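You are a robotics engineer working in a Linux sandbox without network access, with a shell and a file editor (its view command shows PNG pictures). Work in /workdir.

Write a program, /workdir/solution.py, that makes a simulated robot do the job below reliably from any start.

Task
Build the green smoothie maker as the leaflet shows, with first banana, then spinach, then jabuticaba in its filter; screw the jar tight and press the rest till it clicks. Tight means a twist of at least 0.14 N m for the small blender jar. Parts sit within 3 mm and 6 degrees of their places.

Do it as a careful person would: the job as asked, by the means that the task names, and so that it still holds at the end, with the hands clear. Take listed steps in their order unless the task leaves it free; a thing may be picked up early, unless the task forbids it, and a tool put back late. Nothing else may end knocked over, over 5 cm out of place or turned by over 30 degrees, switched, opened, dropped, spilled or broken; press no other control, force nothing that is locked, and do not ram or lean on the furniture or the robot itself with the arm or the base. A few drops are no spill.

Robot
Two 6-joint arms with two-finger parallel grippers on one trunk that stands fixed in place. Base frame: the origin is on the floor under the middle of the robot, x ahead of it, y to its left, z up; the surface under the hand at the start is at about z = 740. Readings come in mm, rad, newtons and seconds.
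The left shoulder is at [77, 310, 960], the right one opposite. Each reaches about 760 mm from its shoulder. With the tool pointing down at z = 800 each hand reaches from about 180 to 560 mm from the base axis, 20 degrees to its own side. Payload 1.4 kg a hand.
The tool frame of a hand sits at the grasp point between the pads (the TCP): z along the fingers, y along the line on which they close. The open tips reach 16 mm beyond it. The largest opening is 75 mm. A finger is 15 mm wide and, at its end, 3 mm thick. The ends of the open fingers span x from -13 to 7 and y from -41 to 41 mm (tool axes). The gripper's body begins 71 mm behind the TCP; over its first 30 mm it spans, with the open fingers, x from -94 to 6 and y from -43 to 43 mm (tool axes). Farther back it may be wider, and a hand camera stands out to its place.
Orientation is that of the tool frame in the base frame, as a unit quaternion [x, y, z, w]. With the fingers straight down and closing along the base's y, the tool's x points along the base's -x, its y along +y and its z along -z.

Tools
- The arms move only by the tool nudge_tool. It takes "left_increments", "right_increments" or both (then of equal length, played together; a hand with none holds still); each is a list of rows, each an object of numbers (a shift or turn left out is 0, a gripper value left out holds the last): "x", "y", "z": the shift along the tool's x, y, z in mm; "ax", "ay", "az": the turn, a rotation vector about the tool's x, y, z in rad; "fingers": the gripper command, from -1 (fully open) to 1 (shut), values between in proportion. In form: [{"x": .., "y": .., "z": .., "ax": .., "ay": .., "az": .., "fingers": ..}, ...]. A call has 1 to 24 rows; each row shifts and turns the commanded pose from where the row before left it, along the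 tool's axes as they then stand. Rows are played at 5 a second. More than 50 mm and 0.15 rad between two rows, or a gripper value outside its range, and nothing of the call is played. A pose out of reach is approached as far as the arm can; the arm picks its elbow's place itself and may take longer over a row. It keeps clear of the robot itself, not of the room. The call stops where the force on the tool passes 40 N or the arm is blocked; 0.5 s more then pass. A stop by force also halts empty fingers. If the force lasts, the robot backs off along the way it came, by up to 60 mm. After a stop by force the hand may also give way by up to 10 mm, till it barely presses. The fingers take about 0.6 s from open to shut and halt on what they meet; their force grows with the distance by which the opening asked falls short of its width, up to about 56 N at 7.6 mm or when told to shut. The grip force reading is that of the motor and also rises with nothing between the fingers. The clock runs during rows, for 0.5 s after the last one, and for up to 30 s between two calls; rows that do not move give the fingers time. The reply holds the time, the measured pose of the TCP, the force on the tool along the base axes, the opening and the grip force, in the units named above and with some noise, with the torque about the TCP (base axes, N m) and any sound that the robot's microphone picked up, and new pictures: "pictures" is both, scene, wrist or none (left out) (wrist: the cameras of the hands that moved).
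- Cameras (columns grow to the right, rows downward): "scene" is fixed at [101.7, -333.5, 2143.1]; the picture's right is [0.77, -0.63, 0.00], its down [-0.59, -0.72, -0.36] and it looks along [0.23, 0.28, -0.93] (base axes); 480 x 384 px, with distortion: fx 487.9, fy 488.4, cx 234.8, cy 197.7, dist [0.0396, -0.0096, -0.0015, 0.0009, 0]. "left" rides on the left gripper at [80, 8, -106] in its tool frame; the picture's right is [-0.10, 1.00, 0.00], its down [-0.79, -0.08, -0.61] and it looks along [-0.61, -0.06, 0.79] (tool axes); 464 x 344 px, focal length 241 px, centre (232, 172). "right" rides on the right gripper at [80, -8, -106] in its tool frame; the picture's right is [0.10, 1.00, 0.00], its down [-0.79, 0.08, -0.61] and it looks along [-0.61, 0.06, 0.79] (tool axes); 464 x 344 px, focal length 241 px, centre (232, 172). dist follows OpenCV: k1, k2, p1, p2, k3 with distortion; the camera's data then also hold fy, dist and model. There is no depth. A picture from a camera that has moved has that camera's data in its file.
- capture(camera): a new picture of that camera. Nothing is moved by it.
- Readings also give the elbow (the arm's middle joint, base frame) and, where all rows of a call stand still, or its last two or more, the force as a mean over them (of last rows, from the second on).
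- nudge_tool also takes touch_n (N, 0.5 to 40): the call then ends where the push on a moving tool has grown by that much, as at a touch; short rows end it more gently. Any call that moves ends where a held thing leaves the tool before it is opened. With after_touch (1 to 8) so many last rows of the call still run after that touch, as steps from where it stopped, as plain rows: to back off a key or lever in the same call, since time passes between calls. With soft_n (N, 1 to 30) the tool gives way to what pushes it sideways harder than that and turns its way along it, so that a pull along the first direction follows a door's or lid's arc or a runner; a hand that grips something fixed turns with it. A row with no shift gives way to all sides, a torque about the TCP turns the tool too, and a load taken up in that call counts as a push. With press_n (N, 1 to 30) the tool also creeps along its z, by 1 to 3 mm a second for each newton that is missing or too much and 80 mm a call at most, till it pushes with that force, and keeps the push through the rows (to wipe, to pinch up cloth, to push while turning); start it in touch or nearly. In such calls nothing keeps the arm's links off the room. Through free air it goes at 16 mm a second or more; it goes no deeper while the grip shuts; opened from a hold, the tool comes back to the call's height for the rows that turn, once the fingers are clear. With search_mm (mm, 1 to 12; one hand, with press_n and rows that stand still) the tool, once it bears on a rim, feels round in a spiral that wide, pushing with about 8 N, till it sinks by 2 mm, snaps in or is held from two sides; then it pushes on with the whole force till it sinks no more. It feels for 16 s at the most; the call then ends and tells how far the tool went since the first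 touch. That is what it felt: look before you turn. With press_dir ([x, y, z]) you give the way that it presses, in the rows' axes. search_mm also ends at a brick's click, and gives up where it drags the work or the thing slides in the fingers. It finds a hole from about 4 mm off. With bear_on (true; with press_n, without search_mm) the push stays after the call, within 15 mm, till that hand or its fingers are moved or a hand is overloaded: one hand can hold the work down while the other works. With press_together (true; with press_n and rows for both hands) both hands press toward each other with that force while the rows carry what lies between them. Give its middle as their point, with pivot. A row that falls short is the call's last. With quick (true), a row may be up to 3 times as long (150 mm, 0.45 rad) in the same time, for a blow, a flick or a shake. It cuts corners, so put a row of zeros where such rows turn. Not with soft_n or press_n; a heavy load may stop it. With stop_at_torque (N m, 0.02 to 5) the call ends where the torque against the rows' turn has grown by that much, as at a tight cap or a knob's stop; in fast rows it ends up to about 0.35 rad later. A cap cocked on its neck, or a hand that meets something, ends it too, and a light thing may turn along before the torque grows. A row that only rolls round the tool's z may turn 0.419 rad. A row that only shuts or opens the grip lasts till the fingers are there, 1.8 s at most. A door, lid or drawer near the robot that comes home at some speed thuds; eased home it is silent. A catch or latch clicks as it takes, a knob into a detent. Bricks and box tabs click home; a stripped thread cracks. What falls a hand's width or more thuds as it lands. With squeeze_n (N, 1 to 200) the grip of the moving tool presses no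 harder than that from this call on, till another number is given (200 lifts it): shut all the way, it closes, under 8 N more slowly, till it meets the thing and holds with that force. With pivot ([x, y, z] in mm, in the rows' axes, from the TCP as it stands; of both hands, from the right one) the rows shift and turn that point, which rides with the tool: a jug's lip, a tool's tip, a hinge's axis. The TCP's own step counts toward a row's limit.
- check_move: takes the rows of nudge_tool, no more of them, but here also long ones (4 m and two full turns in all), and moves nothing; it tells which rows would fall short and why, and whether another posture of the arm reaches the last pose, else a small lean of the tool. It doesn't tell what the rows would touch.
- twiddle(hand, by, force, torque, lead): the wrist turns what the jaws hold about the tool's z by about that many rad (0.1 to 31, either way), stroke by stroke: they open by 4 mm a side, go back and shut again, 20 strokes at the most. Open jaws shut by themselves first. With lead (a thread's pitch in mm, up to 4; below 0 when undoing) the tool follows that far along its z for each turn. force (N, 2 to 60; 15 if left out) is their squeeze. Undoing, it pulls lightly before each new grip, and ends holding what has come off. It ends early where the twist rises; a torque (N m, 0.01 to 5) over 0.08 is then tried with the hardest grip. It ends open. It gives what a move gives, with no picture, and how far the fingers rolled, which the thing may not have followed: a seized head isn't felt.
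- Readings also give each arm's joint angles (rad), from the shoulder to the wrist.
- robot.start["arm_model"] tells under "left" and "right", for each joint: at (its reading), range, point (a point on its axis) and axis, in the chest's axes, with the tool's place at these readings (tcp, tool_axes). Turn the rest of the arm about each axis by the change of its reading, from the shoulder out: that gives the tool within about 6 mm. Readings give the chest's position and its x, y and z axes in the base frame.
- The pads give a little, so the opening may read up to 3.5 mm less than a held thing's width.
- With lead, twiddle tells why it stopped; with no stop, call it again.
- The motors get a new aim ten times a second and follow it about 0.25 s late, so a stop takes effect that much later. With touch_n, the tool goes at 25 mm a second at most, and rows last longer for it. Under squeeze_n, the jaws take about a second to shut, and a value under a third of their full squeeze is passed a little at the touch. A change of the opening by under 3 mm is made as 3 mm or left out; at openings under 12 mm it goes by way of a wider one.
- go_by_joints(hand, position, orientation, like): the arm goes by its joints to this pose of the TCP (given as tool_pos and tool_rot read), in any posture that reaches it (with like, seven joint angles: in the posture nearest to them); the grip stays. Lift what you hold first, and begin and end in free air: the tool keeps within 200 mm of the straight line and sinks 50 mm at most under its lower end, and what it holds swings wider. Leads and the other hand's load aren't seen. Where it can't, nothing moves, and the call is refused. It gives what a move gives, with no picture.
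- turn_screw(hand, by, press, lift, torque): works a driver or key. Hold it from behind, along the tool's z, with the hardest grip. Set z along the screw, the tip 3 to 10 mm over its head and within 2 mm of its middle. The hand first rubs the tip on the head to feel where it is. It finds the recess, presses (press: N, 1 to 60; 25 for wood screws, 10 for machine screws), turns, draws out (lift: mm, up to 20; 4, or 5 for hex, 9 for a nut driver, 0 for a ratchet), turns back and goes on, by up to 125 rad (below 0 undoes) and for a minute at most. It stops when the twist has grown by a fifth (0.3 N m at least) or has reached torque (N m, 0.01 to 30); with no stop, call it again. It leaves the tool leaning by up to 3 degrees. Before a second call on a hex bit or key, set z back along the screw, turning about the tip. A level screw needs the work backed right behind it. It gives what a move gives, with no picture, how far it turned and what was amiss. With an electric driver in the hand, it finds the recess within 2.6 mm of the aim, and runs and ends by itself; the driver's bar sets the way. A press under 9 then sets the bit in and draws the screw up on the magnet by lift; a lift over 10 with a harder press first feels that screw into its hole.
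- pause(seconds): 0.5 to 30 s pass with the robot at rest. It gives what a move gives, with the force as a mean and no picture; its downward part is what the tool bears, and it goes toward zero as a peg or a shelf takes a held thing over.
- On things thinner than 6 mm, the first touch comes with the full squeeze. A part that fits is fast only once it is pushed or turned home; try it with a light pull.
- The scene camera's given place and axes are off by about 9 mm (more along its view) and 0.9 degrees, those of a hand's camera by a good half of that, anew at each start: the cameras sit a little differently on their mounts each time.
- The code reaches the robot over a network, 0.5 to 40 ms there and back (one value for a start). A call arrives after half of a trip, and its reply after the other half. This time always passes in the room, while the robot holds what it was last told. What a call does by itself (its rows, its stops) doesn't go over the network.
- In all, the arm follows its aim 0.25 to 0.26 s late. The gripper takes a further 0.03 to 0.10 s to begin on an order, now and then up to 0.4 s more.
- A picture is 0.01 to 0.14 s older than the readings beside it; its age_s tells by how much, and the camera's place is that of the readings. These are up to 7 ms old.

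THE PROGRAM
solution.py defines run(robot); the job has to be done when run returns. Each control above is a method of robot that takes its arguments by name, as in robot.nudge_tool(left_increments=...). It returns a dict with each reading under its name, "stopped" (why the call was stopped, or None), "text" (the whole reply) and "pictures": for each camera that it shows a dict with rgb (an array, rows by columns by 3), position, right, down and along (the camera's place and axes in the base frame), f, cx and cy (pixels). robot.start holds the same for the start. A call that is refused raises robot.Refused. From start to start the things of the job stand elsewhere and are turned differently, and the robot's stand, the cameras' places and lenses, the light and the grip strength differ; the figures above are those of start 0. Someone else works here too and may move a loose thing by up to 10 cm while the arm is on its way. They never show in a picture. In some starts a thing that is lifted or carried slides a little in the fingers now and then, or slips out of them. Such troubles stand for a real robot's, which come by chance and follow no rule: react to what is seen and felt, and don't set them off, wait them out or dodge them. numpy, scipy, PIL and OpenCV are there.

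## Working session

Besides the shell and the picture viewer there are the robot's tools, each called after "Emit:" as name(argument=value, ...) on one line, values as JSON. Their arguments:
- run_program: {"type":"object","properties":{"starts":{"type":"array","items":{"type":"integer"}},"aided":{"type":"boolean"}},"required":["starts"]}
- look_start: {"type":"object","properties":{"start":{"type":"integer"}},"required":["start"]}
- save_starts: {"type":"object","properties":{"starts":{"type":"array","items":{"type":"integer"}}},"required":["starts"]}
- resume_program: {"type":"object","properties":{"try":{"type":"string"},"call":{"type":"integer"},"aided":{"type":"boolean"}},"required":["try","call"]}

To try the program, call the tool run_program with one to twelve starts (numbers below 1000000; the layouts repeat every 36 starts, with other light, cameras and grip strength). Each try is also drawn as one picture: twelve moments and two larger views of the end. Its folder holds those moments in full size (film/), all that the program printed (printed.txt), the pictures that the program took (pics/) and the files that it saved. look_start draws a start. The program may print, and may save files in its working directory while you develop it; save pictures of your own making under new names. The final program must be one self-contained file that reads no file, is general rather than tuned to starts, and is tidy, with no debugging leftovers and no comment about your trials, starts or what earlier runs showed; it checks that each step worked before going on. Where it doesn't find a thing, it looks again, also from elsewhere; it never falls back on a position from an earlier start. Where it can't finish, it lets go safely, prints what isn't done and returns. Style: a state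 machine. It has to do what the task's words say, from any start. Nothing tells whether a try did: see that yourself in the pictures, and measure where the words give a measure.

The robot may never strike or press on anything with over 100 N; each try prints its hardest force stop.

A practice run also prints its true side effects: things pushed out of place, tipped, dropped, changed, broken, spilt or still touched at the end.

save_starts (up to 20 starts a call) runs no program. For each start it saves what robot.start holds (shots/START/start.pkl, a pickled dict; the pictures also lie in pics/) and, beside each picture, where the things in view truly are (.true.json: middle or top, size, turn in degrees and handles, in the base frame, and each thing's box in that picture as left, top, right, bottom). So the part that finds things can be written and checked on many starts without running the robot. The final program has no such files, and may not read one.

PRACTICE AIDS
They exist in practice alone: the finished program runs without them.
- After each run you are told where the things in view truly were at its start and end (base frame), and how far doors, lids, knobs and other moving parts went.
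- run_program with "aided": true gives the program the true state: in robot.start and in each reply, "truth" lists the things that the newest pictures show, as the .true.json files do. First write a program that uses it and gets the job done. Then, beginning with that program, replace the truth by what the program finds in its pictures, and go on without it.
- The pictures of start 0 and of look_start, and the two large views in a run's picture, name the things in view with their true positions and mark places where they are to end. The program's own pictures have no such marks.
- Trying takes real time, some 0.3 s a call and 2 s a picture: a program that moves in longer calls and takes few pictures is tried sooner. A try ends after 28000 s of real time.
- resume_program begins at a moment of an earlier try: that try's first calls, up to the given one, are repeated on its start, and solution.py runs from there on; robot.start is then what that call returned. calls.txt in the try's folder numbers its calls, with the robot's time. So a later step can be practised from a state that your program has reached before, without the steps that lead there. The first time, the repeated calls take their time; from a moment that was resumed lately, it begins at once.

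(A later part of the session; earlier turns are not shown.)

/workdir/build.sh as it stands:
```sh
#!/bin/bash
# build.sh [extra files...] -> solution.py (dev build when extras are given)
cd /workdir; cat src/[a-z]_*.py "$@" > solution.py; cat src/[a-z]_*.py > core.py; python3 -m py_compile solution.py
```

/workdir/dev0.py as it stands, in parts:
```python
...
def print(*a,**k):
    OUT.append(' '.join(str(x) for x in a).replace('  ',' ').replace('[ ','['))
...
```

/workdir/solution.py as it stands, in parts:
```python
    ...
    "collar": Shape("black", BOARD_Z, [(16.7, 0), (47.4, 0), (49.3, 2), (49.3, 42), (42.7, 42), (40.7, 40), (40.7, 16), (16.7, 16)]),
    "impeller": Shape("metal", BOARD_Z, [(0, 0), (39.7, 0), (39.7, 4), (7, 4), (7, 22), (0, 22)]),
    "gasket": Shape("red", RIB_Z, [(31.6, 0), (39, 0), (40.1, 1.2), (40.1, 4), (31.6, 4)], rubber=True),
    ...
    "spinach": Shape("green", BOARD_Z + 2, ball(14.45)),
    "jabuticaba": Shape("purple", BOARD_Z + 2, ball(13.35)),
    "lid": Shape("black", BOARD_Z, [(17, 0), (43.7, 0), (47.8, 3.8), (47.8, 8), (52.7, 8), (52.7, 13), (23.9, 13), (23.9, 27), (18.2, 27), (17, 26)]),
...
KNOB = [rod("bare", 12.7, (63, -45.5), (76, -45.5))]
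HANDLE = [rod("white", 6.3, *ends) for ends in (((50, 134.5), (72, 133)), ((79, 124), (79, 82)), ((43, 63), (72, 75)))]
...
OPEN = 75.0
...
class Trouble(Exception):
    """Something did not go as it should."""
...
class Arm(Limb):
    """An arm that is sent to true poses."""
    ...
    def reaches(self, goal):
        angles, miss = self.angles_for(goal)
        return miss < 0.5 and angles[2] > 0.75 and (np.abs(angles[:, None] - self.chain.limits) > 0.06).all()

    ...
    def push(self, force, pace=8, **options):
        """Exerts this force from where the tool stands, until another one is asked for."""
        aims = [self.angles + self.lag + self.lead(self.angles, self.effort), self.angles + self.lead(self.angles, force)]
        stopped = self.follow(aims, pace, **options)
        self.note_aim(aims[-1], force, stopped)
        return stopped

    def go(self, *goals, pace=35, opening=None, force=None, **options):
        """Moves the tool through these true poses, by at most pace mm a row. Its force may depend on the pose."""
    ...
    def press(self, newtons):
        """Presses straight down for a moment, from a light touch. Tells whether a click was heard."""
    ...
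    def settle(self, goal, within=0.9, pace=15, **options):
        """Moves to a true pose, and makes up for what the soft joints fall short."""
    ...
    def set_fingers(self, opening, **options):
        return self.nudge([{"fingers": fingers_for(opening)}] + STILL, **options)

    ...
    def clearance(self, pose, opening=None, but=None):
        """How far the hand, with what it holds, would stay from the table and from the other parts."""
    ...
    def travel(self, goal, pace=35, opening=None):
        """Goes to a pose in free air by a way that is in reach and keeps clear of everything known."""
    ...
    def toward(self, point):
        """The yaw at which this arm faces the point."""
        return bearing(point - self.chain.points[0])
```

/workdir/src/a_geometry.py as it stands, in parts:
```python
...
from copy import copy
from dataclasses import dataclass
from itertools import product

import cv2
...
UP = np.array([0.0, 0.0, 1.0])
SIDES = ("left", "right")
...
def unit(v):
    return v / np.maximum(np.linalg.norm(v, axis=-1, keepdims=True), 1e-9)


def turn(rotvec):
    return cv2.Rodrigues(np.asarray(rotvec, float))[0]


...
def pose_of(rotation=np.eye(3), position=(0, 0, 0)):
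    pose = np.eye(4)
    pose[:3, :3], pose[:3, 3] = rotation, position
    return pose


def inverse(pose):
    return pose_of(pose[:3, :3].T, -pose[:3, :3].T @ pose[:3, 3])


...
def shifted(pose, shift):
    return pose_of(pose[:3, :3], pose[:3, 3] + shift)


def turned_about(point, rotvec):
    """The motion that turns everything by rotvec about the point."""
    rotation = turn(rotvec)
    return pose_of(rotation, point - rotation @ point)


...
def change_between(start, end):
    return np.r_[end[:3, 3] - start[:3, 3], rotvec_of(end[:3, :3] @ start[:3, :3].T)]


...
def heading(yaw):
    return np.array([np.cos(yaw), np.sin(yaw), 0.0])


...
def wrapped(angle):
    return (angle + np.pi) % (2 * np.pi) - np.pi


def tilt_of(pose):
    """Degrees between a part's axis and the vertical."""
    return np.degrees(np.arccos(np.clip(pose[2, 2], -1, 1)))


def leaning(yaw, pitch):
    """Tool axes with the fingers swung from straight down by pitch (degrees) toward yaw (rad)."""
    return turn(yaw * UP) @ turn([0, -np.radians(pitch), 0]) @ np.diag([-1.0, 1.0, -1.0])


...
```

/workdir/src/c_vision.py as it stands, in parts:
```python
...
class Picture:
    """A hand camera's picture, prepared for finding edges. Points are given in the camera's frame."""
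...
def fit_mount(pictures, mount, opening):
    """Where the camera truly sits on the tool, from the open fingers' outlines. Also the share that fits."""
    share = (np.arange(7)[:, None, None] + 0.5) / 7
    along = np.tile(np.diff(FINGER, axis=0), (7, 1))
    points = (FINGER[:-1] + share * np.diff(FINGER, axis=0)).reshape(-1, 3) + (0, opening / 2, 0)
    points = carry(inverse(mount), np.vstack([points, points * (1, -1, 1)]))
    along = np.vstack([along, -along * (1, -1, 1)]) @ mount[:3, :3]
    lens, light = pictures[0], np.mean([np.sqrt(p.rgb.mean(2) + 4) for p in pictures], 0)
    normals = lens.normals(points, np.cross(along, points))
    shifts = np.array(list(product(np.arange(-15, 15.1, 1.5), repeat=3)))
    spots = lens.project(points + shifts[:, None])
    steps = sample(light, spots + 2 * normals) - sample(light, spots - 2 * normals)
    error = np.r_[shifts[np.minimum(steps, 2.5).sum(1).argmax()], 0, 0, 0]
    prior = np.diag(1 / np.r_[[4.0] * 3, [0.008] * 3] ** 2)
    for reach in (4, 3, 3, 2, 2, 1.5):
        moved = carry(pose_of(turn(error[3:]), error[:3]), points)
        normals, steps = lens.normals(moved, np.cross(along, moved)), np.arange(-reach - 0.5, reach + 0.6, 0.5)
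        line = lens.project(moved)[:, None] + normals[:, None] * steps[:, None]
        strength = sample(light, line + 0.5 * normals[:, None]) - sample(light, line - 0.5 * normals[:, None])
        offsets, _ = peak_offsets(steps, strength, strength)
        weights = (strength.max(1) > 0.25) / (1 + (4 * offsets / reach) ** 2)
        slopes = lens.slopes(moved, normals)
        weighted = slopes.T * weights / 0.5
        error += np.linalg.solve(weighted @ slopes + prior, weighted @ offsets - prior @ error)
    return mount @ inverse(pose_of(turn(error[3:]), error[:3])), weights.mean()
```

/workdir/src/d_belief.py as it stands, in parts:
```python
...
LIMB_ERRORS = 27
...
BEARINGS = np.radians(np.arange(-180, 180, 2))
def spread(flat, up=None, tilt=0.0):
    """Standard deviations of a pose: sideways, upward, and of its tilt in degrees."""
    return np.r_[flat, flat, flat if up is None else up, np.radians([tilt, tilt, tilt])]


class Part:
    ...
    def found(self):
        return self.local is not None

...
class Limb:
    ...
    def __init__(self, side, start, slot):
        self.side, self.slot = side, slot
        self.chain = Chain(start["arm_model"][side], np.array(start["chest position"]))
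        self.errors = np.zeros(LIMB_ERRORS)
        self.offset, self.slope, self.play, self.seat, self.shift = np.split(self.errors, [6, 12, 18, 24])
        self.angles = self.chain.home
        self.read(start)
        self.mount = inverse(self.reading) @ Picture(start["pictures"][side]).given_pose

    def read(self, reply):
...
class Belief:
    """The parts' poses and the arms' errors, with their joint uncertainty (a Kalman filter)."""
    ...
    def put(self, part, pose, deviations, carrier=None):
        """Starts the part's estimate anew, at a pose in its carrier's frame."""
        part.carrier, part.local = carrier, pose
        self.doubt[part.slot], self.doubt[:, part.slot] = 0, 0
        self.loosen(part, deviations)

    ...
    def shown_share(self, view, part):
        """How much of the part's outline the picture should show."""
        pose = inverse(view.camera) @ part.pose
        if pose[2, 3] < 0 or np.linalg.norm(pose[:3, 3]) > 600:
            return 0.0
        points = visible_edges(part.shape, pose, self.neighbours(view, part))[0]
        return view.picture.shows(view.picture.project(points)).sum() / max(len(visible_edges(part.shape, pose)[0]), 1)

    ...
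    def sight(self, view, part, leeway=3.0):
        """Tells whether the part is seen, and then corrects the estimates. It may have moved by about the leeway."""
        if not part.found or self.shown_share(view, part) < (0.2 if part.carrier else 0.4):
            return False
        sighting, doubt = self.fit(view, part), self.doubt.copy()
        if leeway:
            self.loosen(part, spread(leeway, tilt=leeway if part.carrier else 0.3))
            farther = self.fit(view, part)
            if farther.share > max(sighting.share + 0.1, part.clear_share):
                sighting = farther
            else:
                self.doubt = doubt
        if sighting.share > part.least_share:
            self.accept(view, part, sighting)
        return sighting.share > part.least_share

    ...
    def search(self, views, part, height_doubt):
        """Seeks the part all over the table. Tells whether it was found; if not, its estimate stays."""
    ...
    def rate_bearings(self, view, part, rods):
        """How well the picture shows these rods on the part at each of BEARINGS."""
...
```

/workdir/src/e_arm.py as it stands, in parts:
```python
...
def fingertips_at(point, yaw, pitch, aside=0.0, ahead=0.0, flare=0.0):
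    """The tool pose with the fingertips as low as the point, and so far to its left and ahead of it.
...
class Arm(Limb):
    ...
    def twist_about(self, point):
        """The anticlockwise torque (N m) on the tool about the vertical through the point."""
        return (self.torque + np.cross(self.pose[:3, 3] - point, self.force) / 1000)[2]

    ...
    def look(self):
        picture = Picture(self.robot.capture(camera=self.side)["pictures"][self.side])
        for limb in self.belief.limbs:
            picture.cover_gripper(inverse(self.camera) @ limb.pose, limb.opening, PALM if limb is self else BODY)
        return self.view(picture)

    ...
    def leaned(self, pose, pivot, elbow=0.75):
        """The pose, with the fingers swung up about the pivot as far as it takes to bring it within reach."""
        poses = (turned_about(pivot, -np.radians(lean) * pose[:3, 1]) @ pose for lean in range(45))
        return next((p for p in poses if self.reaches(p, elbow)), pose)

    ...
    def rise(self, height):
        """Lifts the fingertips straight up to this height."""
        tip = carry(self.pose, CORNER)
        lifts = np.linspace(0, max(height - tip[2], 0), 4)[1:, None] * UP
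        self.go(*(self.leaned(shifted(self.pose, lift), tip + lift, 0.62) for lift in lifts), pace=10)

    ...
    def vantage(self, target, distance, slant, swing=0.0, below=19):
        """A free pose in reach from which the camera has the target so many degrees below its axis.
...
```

```bash
cd /workdir && python3 - <<'E'
s=open('/workdir/src/d_belief.py').read()
s=s.replace("self.shown_share(view, part) < (0.2 if part.carrier else 0.4)","self.shown_share(view, part) < 0.2")
open('/workdir/src/d_belief.py','w').write(s)
s=open('/workdir/src/a_geometry.py').read()
s=s.replace("from dataclasses import dataclass\n","from dataclasses import dataclass\nfrom enum import Enum, auto\n")
open('/workdir/src/a_geometry.py','w').write(s)
E
cat > src/f_job.py <<'E'


# ---------------------------------------------------------------- the job

@dataclass(frozen=True)
class Step:
    """How a part is gripped and set in."""
    name: str
    low: float              # height of the fingertips over its foot
    width: float            # of what they pinch
    squeeze: float          # N
    mouth: float            # height of its foot over the base's deck where it is lined up,
    down: float             # where it is let go,
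    seat: float             # and where it comes to rest
    wall: float = 0.0       # radius of the wall that is pinched, unless it is gripped across
    flare: float = 0.0      # rad by which that wall widens upward
    weight: float = 0.0     # N, where it bends the arm
    touch: float = 0.0      # N with which it is set down, unless it is let fall
    face: tuple = ()        # if it clicks: the height of a face to press on, and the fingers' opening for that


STEPS = (
    Step("clutch", 6, 23.5, 40, 14, 3, 0.4, touch=3, face=(17, 14)),
    Step("pad", 0, 30.1, 14, 16, 14, 0, wall=34.2),
    Step("collar", 27, 8.5, 50, 17, 8, 6, wall=45, touch=3, face=(16, 42)),
    Step("impeller", 13.5, 12.7, 50, 51, 23, 22, touch=3),
    Step("gasket", -1, 7.8, 12, 51, 49, 26, wall=35.8),
    Step("jar", 134, 5.1, 200, 52, 36, 35, wall=47.6, flare=0.093, weight=3, touch=1.5),
    Step("filter", 129, 40.5, 30, 45, 26, 26),
    Step("banana", 27, 26.9, 3.5, 171, 153, 44),
    Step("spinach", 10, 27.6, 3.5, 171, 162, 83.5),
    Step("jabuticaba", 9, 25.5, 3.5, 171, 162, 112.5),
    Step("lid", 15, 46.7, 50, 187, 173.5, 172, touch=3, face=(13, 66)),
    Step("cap", 17, 40.2, 50, 205, 188.5, 187, touch=3, face=(28, 20)),
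)
FRUIT = ("banana", "spinach", "jabuticaba")
BALLS = FRUIT[1:]
LANDMARKS = ("base", "collar", "pad", "jar", "filter", "lid")
SEARCH_ORDER = ("pad", "gasket", "clutch", *FRUIT[::-1], "base", "collar", "lid", "filter", "jar", "cap", "impeller")

# Rounds of poses (x, y, z, yaw, pitch) from which the left camera sees the table; the right one mirrors them.
LOOKOUTS = (((330, 300, 1005, 0, 0), (430, 300, 980, 0, 8), (440, 120, 990, -0.4, 20), (320, 300, 935, 0, 45)),
            ((380, 400, 990, -0.5, 20), (380, 200, 990, 0.5, 20), (260, 200, 1000, -0.4, 0), (500, 300, 980, 0, 25)))

MOST_TRIES = 6          # for each part
CLICK_FORCE = 21.0      # N
THREAD_PITCH = 4.0      # the jar is tight after about one turn
STROKE = 1.05           # rad that the wrist turns the jar in one go
STROKE_LOSS = 0.07      # rad that the closing fingers drag it back
TIGHT = 0.28            # N m over the twist of the free thread


class State(Enum):
    SURVEY = auto()     # find all parts
    LOCATE = auto()     # make sure of the next one
    SEEK = auto()       # find it anew
    GRASP = auto()
    CARRY = auto()
    INSERT = auto()
    RELEASE = auto()
    TAMP = auto()       # press it with the fingertips till it clicks
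    CHECK = auto()
    SCREW = auto()
    TIGHTEN = auto()
    FACE = auto()       # turn the jar's handle to where the leaflet has it
    ADVANCE = auto()
    RECOVER = auto()
    PUT_BACK = auto()
    GIVE_UP = auto()
    FINISH = auto()
    END = auto()


class Job:
    """The state machine. Each state has a method of its name, which returns the next state.

    One arm, the worker, handles the part while the other one, the observer, watches from the side.
    """

    def __init__(self, robot):
        self.robot = robot
        self.arms = [Arm(robot, side, slice(i * LIMB_ERRORS, (i + 1) * LIMB_ERRORS)) for i, side in enumerate(SIDES)]
        self.belief = Belief(self.arms)
        for arm in self.arms:
            arm.belief = self.belief
        self.worker, self.observer = self.arms
        self.parts = self.belief.parts
        self.base = self.parts["base"]
        self.todo, self.tries = list(STEPS), 0
        self.state, self.failed = State.SURVEY, None
        self.origin, self.yaw, self.pitch, self.aside = None, 0.0, 0.0, 0.0     # of the present grip
        self.sank = False                                                       # the part was felt to go in
        self.handle, self.screwed, self.free_twists = None, 0.0, []             # of the jar

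    def run(self):
        while self.state is not State.END:
            try:
                self.state = getattr(self, self.state.name.lower())()
            except (Trouble, self.robot.Refused) as trouble:
                print(f"{self.state.name.lower()}: {trouble}")
                if self.state not in (State.RECOVER, State.GIVE_UP, State.FINISH):
                    self.failed = self.state
                self.state = {State.GIVE_UP: State.FINISH, State.FINISH: State.END}.get(self.state, State.RECOVER)
        print(f"Not done: {', '.join(step.name for step in self.todo)}." if self.todo else "The smoothie maker is built.")

    @property
    def step(self):
        return self.todo[0]

    @property
    def part(self):
        return self.parts[self.step.name]

    @property
    def top(self):
        """The height over the deck of what is built so far."""
        return max(part.foot[2] + part.shape.height for part in self.parts.values()
                   if self.base in (part, part.carrier)) - self.base.foot[2]

    def on_axis(self, height):
        return self.base.foot + height * UP

    def off_seat(self, height):
        """From the place at this height over the deck to the part's foot."""
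        return self.part.foot - self.on_axis(height)

    def seat(self, height, deviations):
        self.belief.put(self.part, pose_of(position=height * UP), deviations, self.base)

    def gripping(self):
        return 0.5 * self.step.width < self.worker.opening < self.step.width + 6

    # ------------------------------------------------------------ seeing

    def sight_loose(self, view, but=()):
        """The parts on the table that are seen where they should be, and those that are missed there."""
        shown = [part for part in map(self.parts.get, SEARCH_ORDER) if part.found and not part.carrier
                 and part not in but and self.belief.shown_share(view, part) > 0.45]
        seen = [part for part in shown if self.belief.sight(view, part)]
        return seen, [part for part in shown if part not in seen]

    def sight_landmarks(self, view, names):
        return any([self.belief.sight(view, part, 0 if part.carrier else 3) for part in map(self.parts.get, names)
                    if self.base in (part, part.carrier) and part is not self.part])

    def watch(self, leeway=3):
        """Both cameras look at the assembly. Tells whether the part was seen."""
        seen = False
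        for arm in (self.observer, self.worker):
            view = arm.look()
            if not self.sight_landmarks(view, LANDMARKS[:2]) and arm is self.observer:
                raise Trouble("the base is not seen where it was")
            self.sight_landmarks(view, LANDMARKS[2:])
            seen |= self.belief.sight(view, self.part, leeway)
        return seen

    def lookouts(self):
        return [[(arm, pose_of(leaning(sign * yaw, pitch), (x, sign * y, z)))
                 for arm, sign in zip(self.arms, (1, -1)) for x, y, z, yaw, pitch in poses] for poses in LOOKOUTS]

    def look_for(self, parts, rounds, height_doubt):
        """Looks from round after round of poses till all these parts are found. Tells whether they were."""
        views = []
        for posts in rounds:
            for arm, pose in posts:
                if parts and pose is not None and arm.reaches(pose, 0.62) and self.part.carrier is not arm:
                    arm.travel(pose, opening=OPEN)
                    views.append(arm.look())
                    self.sight_loose(views[-1], but=parts)
                    parts = [part for part in parts if part.pale or not self.belief.search(views[-1:], part, height_doubt)]
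            parts = [part for part in parts if not self.belief.search(views, part, height_doubt)]
        return not parts

    def find_anew(self, arm, part, height_doubt):
        """Looks for the part about its last place, and then all over the table."""
        near = [(arm, arm.vantage(part.foot + part.shape.height / 2 * UP, 330, slant, swing))
                for slant, swing in ((48, 0), (55, 0.5), (55, -0.5), (35, 0))] if part.found else []
        if not self.look_for([part], [near, *self.lookouts()], height_doubt):
            raise Trouble(f"the {part.name} is not to be found")

    def post(self, arm, height):
        """Brings the arm to where it sees the assembly about this height."""
        distance, swing = (400, 0.45) if self.step.name == "jar" else (340, 0.25)
        pose = arm.vantage(self.on_axis(height), distance, 62, swing, below=12)
        if pose is None:
            raise Trouble(f"the {arm.side} arm has no place to watch the base from")
        if np.linalg.norm(pose[:3, 3] - arm.pose[:3, 3]) > 25:
            arm.travel(pose, opening=OPEN)

    def observe(self):
        """Brings the observer to its post, and makes sure of the base."""
        for _ in range(3):
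            self.post(self.observer, (self.step.mouth + self.part.shape.height) / 2)
            view = self.observer.look()
            if self.sight_landmarks(view, LANDMARKS[:2]):
                return
            if not self.belief.search([view], self.base, 1.0):
                self.find_anew(self.observer, self.base, 1.0)
        raise Trouble("the base is not seen from the side")

    def find_handle(self, views):
        """Takes the bearing of the jar's handle from the views, near the one that is expected."""
        scores = sum(self.belief.rate_bearings(view, self.part, HANDLE) for view in views)
        if self.handle is not None:
            scores += 0.15 * np.cos(BEARINGS - self.handle)
        self.handle = BEARINGS[scores.argmax()]

    # ------------------------------------------------------------ picking up

    def survey(self):
        rounds = self.lookouts()
        for arm in self.arms:
            arm.go(next(pose for posted, pose in rounds[0] if posted is arm), opening=OPEN)
            pictures = [Picture(self.robot.start["pictures"][arm.side]), arm.look().picture]
            arm.mount = fit_mount(pictures, arm.mount, OPEN)
        self.look_for([self.parts[name] for name in SEARCH_ORDER if not self.parts[name].found], rounds, 0.7)
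        if not self.base.found:
            raise Trouble("the base is not to be found")
        return State.LOCATE

    def locate(self):
        part = self.part
        if not part.found:
            return State.SEEK
        self.worker, self.observer = self.arms if part.foot[1] > 0 else self.arms[::-1]
        self.observe()
        pose = self.worker.vantage(part.foot + part.shape.height / 2 * UP, 235 + 0.6 * part.shape.height, 45)
        if pose is None:
            raise Trouble(f"the {part.name} is out of reach")
        self.worker.travel(pose, opening=self.step.width + 20)
        view = self.worker.look()
        seen, missed = self.sight_loose(view)
        for other in missed:
            if not other.pale and other not in (part, self.base):
                self.belief.search([view], other, 4.0)
        if part not in seen:
            return State.SEEK
        if part.name == "jar":
            self.handle = None
            self.find_handle([view])
        return State.GRASP

    def seek(self):
        self.tries += 1
        if self.tries > MOST_TRIES:
            return State.GIVE_UP
        self.find_anew(self.worker, self.part, 5.0)
        return State.LOCATE

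    def grip(self, foot, yaw, pitch, aside):
        step = self.step
        return fingertips_at(foot + step.low * UP, yaw, pitch, aside, 5.5 if step.flare else 0, step.flare)

    def plan_grip(self):
        """Chooses a grip that is free here and leans far enough to reach the part's place on the base."""
        arm, step, foot, grips = self.worker, self.step, self.part.foot, []
        inner = step.wall if arm.side == "right" else -step.wall
        for aside in {inner, -inner}:
            yaw = arm.toward(self.base.foot, aside)
            needed = 2 + next((pitch for pitch in range(22, 70, 2) if step.name in BALLS or all(
                arm.reaches(self.grip(self.on_axis(z), yaw, pitch, aside)) for z in (step.down, step.mouth))), 70)
            for less, swing in product(range(0, 21, 2), (0, 0.25, -0.25, 0.5, -0.5, 0.8, -0.8)):
                yaw = arm.toward(foot, aside) + swing
                pose = self.grip(foot, yaw, needed - less, aside)
                by_handle = step.name == "jar" and np.cos(self.handle - yaw - np.sign(aside) * np.pi / 2) > 0.6
                if not by_handle and arm.reaches(pose) and arm.reaches(shifted(pose, 45 * UP)):
                    free = min(arm.clearance(pose, but=self.part), 10)
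                    grips.append((free - less - 3 * abs(swing) - 4 * (aside != inner), free, yaw, needed - less, aside))
        grips = [grip for grip in grips if grip[1] > 0]
        if not grips:
            raise Trouble(f"there is no free grip on the {step.name}")
        self.yaw, self.pitch, self.aside = max(grips)[2:]

    def grasp(self):
        arm, part, step = self.worker, self.part, self.step
        self.plan_grip()

        def over(gap):
            return self.grip(part.foot + gap * UP, self.yaw, self.pitch, self.aside)

        clear = part.shape.height - step.low + 10
        arm.travel(over(clear + 20), pace=25)
        seen = self.belief.sight(arm.look(), part)
        arm.go(over(clear), pace=10)
        if not (self.belief.sight(arm.look(), part) or seen):
            return State.SEEK
        arm.settle(over(0), pace=6)
        self.belief.sight(arm.look(), part)
        if np.linalg.norm(change_between(arm.pose, over(0))[:3]) > 1.5:
            arm.settle(over(0), pace=3)
        arm.set_fingers(0, squeeze_n=step.squeeze)
        if not self.gripping():
            raise Trouble(f"the fingers closed to {arm.opening:.0f} mm on the {step.name}")
        self.origin, self.sank = part.foot, False
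        self.belief.put(part, inverse(arm.pose) @ part.pose, np.r_[1, 2, 1, np.radians([2, 3, 2])], arm)
        if step.weight:
            arm.push(-step.weight)
        arm.rise(part.foot[2] + step.low + 35)
        self.belief.sight(arm.look(), part)
        return State.CARRY

    # ------------------------------------------------------------ setting in

    def holding(self, foot, yaw, elbow=0.75):
        """The tool pose that holds the part upright with its foot at this point, or as nearly as the arm reaches."""
        part = self.part
        up = part.local[:3, 2]
        ahead = unit(np.cross((0, 1, 0), up))
        axes = turn(yaw * UP) @ np.array([ahead, np.cross(up, ahead), up])
        pivot = foot + min(part.shape.radius, part.shape.height / 2) * UP
        return self.worker.leaned(pose_of(axes, foot - axes @ part.local[:3, 3]), pivot, elbow)

    def held_at(self, height, beside=0):
        elbow = 0.75 if height > self.step.mouth or self.step.name in BALLS else 0.62
        return self.holding(self.on_axis(height) + beside, self.worker.toward(self.base.foot, self.aside), elbow)

    @property
    def hover(self):
        return max(self.top + 25, self.step.mouth + 15)

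    def slide(self, height, pace, beside=0):
        """Moves the held part along the base's axis."""
        start = self.off_seat(0)[2]
        heights = np.linspace(start, height, int(abs(height - start) / 25) + 2)[1:]
        self.worker.go(*(self.held_at(z, beside) for z in heights), pace=pace)

    def watch_held(self):
        if not self.gripping():
            raise Trouble(f"the {self.step.name} has left the fingers")
        if not self.watch() and not self.watch(leeway=8):
            raise Trouble(f"the {self.step.name} is not seen in the fingers")

    def carry(self):
        self.observe()
        self.worker.travel(self.held_at(self.hover), pace=25)
        self.watch_held()
        while self.off_seat(self.step.mouth)[2] > 90:
            self.slide(self.off_seat(70)[2], pace=8)
            self.watch_held()
        self.slide(self.step.mouth, pace=6)
        return State.INSERT

    def line_up(self, beside):
        for _ in range(4):
            self.watch_held()
            if np.linalg.norm(change_between(self.worker.pose, self.held_at(self.step.mouth, beside))
                              * (1, 1, 0.4, 40, 40, 0)) < 1.1:
                break
            self.slide(self.step.mouth, 3, beside)

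    def insert(self):
        arm, step = self.worker, self.step
        arm.clicked = False
        for beside in (0, 0, *(2.5 * heading(2.5 * k) for k in range(5))):
            self.line_up(beside)
            self.slide(step.down - 1, 2, beside)
            if step.touch:
                arm.push(step.touch)
            self.watch()
            self.sank = self.off_seat(step.down)[2] < 3
            if self.sank:
                if step.face and not step.wall:
                    arm.press(CLICK_FORCE)
                return State.RELEASE
            if step.touch:
                arm.push(-step.weight)
            self.slide(step.mouth, 3, beside)
        raise Trouble(f"the {step.name} does not go in")

    def release(self):
        arm, step = self.worker, self.step
        if arm.effort.any():
            arm.push(0)
        self.seat(step.seat, spread(1.5, 2, 2))
        arm.set_fingers(max(arm.opening, step.width) + (7 if self.part.shape.rubber else 15))
        arm.rise(self.on_axis(self.top + 20)[2])
        return State.TAMP if step.face and not arm.clicked else State.CHECK

    def tamp(self):
        arm, part = self.worker, self.part
        height, opening = self.step.face

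        def over(gap):
            point = part.foot + (height + gap) * UP
            pose = fingertips_at(point, arm.toward(point), self.pitch, ahead=6 if self.step.wall else 0)
            return arm.leaned(pose, point, 0.62)

        arm.go(over(self.top - self.step.seat - height + 15), pace=15, opening=opening)
        self.watch()
        arm.go(over(6), pace=8)
        arm.go(over(-1), pace=3)
        arm.push(3)
        for newtons in (CLICK_FORCE, CLICK_FORCE + 4):
            if not arm.clicked:
                arm.press(newtons)
        arm.push(0)
        arm.rise(self.on_axis(self.top + 20)[2])
        if not arm.clicked:
            raise Trouble(f"the {part.name} does not click")
        return State.CHECK

    def check(self):
        part, step = self.part, self.step
        if step.name not in FRUIT:
            seen = self.watch() or self.watch(leeway=7)
            if seen and (np.linalg.norm(self.off_seat(step.seat)) > 4.5 or tilt_of(part.pose) > 8):
                raise Trouble(f"the {step.name} sits askew")
            if not seen and not (self.sank and step.touch):
                raise Trouble(f"the {step.name} is not seen in its place")
        self.seat(step.seat, spread(0.5, 1, 0.5))
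        return State.SCREW if step.name == "jar" else State.ADVANCE

    def advance(self):
        self.todo.pop(0)
        self.tries = 0
        return State.LOCATE if self.todo else State.FINISH

    # ------------------------------------------------------------ screwing the jar on

    def astride(self, swing, depth, pitch):
        """The worker's pose with the jar's wall between its fingers, which reach so deep below the rim."""
        jar, flare = self.part, self.step.flare
        return fingertips_at(jar.foot + (jar.shape.height - depth) * UP, self.worker.toward(jar.foot) + 0.25 - swing,
                             pitch, flare * depth - 49, 0.55 * max(depth, 0), flare)

    def over_rim(self):
        arm = self.worker
        self.pitch = next((pitch for pitch in range(56, 76, 2) if all(
            arm.reaches(self.astride(swing, -6, pitch), 0.7) for swing in (0, STROKE))), 76)
        arm.go(self.astride(0, -8, self.pitch), pace=25, opening=24)

    def stroke(self, angle, till_tight=False):
        """Turns the jar clockwise by its rim, pushing it toward its seat. Tells whether it came tight."""
        arm, jar, seat = self.worker, self.part, self.on_axis(6)
        self.over_rim()
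        self.belief.sight(arm.look(), jar, 0)
        arm.settle(self.astride(0, 7, self.pitch), pace=5)
        arm.set_fingers(0, squeeze_n=self.step.squeeze)
        if not self.gripping():
            raise Trouble("the fingers missed the jar's rim")
        arm.push(7, seat)
        start, twists, tight = arm.pose, [], False
        poses = [turned_about(seat, -turned * UP) @ start for turned in np.linspace(0, angle, int(angle / 0.08) + 2)[1:]]
        for along in [[pose] for pose in poses] if till_tight else [poses]:
            arm.push(7, seat, along, pace=8 if till_tight else 18)
            twists.append(arm.twist_about(seat))
            tight = till_tight and len(twists) > 1 and np.mean(twists[-2:]) > np.median(self.free_twists) + TIGHT
            if tight:
                break
        turned = -change_between(start, arm.pose)[5] - STROKE_LOSS
        self.handle, self.screwed = self.handle - turned, self.screwed + turned
        if self.screwed < 1.8 * np.pi:
            self.free_twists.append(twists[-1])
        self.seat(self.step.seat - THREAD_PITCH * min(self.screwed / (2 * np.pi), 1), spread(0.7, 1, 0.5))
        arm.push(0)
        arm.set_fingers(24)
        arm.rise(jar.foot[2] + jar.shape.height + 6)
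        return tight

    def spin(self, angle):
        count = int(np.ceil(angle / (STROKE - STROKE_LOSS)))
        for _ in range(count):
            self.stroke(angle / count + STROKE_LOSS)

    def screw(self):
        """Runs the jar down its thread, and leaves the handle where it will stay clear of a hand on the collar."""
        self.observer, self.worker = self.arms
        self.observe()
        self.handle = None if not self.screwed else self.handle
        self.find_handle([arm.look() for arm in self.arms])
        angle = max(5 * (STROKE - STROKE_LOSS) - self.screwed - 0.01, 0)
        if not -1.2 < wrapped(self.handle - angle) < 1.0:
            angle = angle + (self.handle - angle - 0.8) % (2 * np.pi)
        self.spin(angle)
        return State.TIGHTEN

    def tighten(self):
        """The collar would turn with the jar, so the other hand holds it down."""
        holder = self.observer
        yaw = holder.toward(self.base.foot) - 0.2

        def over(back, gap):
            return fingertips_at(self.on_axis(47 + gap), yaw, 68, ahead=-26 - back)

        self.over_rim()
        for back, gap, pace in ((90, 40, 35), (25, 12, 15), (0, 6, 6)):
            holder.settle(over(back, gap), pace) if not back else holder.go(over(back, gap), pace=pace)
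            self.sight_landmarks(holder.look(), LANDMARKS[:2])
        holder.go(over(0, 0), pace=3)
        holder.push(10.5)
        tight, room = False, wrapped(self.handle) + 2.3
        while room > 0.3 and not tight:
            tight = self.stroke(min(STROKE, room), till_tight=True)
            room -= STROKE - STROKE_LOSS
        holder.push(0)
        holder.go(over(10, 10), over(90, 40), pace=12)
        if not tight:
            raise Trouble("the jar is not tight yet")
        self.seat(30, spread(0.5, 1, 0.5))
        return State.FACE

    def face(self):
        """Turns the tight jar on with its collar, till the handle stands a quarter turn from the knob."""
        for attempt in range(3):
            for arm in self.arms:
                self.post(arm, 60)
            views = [arm.look() for arm in self.arms]
            for view in views:
                self.sight_landmarks(view, LANDMARKS[:2])
            self.find_handle(views)
            knob = BEARINGS[sum(self.belief.rate_bearings(view, self.base, KNOB) for view in views).argmax()]
            angle = (self.handle - knob - np.pi / 2 + 0.12) % (2 * np.pi) - 0.12
            if angle < 0.06 or attempt == 2:
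                break
            self.spin(angle - 0.1 if angle > STROKE else angle)
        self.seat(30, spread(0.5, 1, 0.5))
        return State.ADVANCE

    # ------------------------------------------------------------ when something goes wrong

    def recover(self):
        self.tries += 1
        if self.tries > MOST_TRIES:
            return State.GIVE_UP
        if not self.base.found:
            return State.SURVEY
        arm, part, step = self.worker, self.part, self.step
        if part.carrier is arm:
            on_axis = np.linalg.norm(self.off_seat(0)[:2]) < 15
            if self.gripping():
                arm.push(-step.weight)
                if on_axis:
                    self.slide(self.hover, pace=6)
                return State.PUT_BACK if self.tries % 3 == 0 else State.CARRY
            if on_axis:
                return State.RELEASE
            self.belief.put(part, pose_of(position=(*part.foot[:2], part.shape.rests_at)), spread(30, 5))
        self.let_go()
        if part.carrier is self.base:
            self.observe()
            return {State.RELEASE: State.CHECK, State.TIGHTEN: State.SCREW}.get(self.failed, self.failed)
        return State.LOCATE

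    def put_back(self):
        arm, part = self.worker, self.part
        arm.travel(self.holding(self.origin + 30 * UP, self.yaw), pace=25)
        arm.go(self.holding(self.origin, self.yaw), pace=4)
        arm.push(0)
        self.belief.put(part, pose_of(position=self.origin), spread(3, 1, 0.3))
        self.let_go()
        return State.LOCATE

    def let_go(self):
        """Takes both hands off whatever they touch."""
        for arm in (self.worker, self.observer):
            if arm.effort.any():
                arm.push(0)
            if arm.opening < self.step.width + 10:
                arm.set_fingers(self.step.width + 15)
            if arm.clearance(arm.pose) < 10:
                tip = carry(arm.pose, CORNER)
                if arm is self.observer:
                    arm.go(shifted(arm.pose, 30 * UP - 90 * heading(arm.toward(tip))), pace=10)
                elif np.linalg.norm((tip - self.base.foot)[:2]) < 70:
                    arm.rise(self.on_axis(self.top + 20)[2])
                else:
                    arm.rise(tip[2] + 45)

    def give_up(self):
        if self.part.carrier is self.worker and self.gripping():
            if np.linalg.norm(self.off_seat(0)[:2]) < 15:
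                self.slide(self.hover, pace=6)
            self.put_back()
        else:
            self.let_go()
        return State.FINISH

    def finish(self):
        for arm in (self.worker, self.observer):
            arm.travel(next(pose for posted, pose in self.lookouts()[0] if posted is arm))
        return State.END


def run(robot):
    Job(robot).run()
E
python3 - <<'E'
s=open('/workdir/src/c_vision.py').read()
s=s.replace('''from the open fingers' outlines. Also the share that fits."""''','''from the open fingers' outlines."""''')
s=s.replace('''error[:3])), weights.mean()''','''error[:3]))''')
open('/workdir/src/c_vision.py','w').write(s)
E
./build.sh; wc -l solution.py
```

```text
1569 solution.py
```

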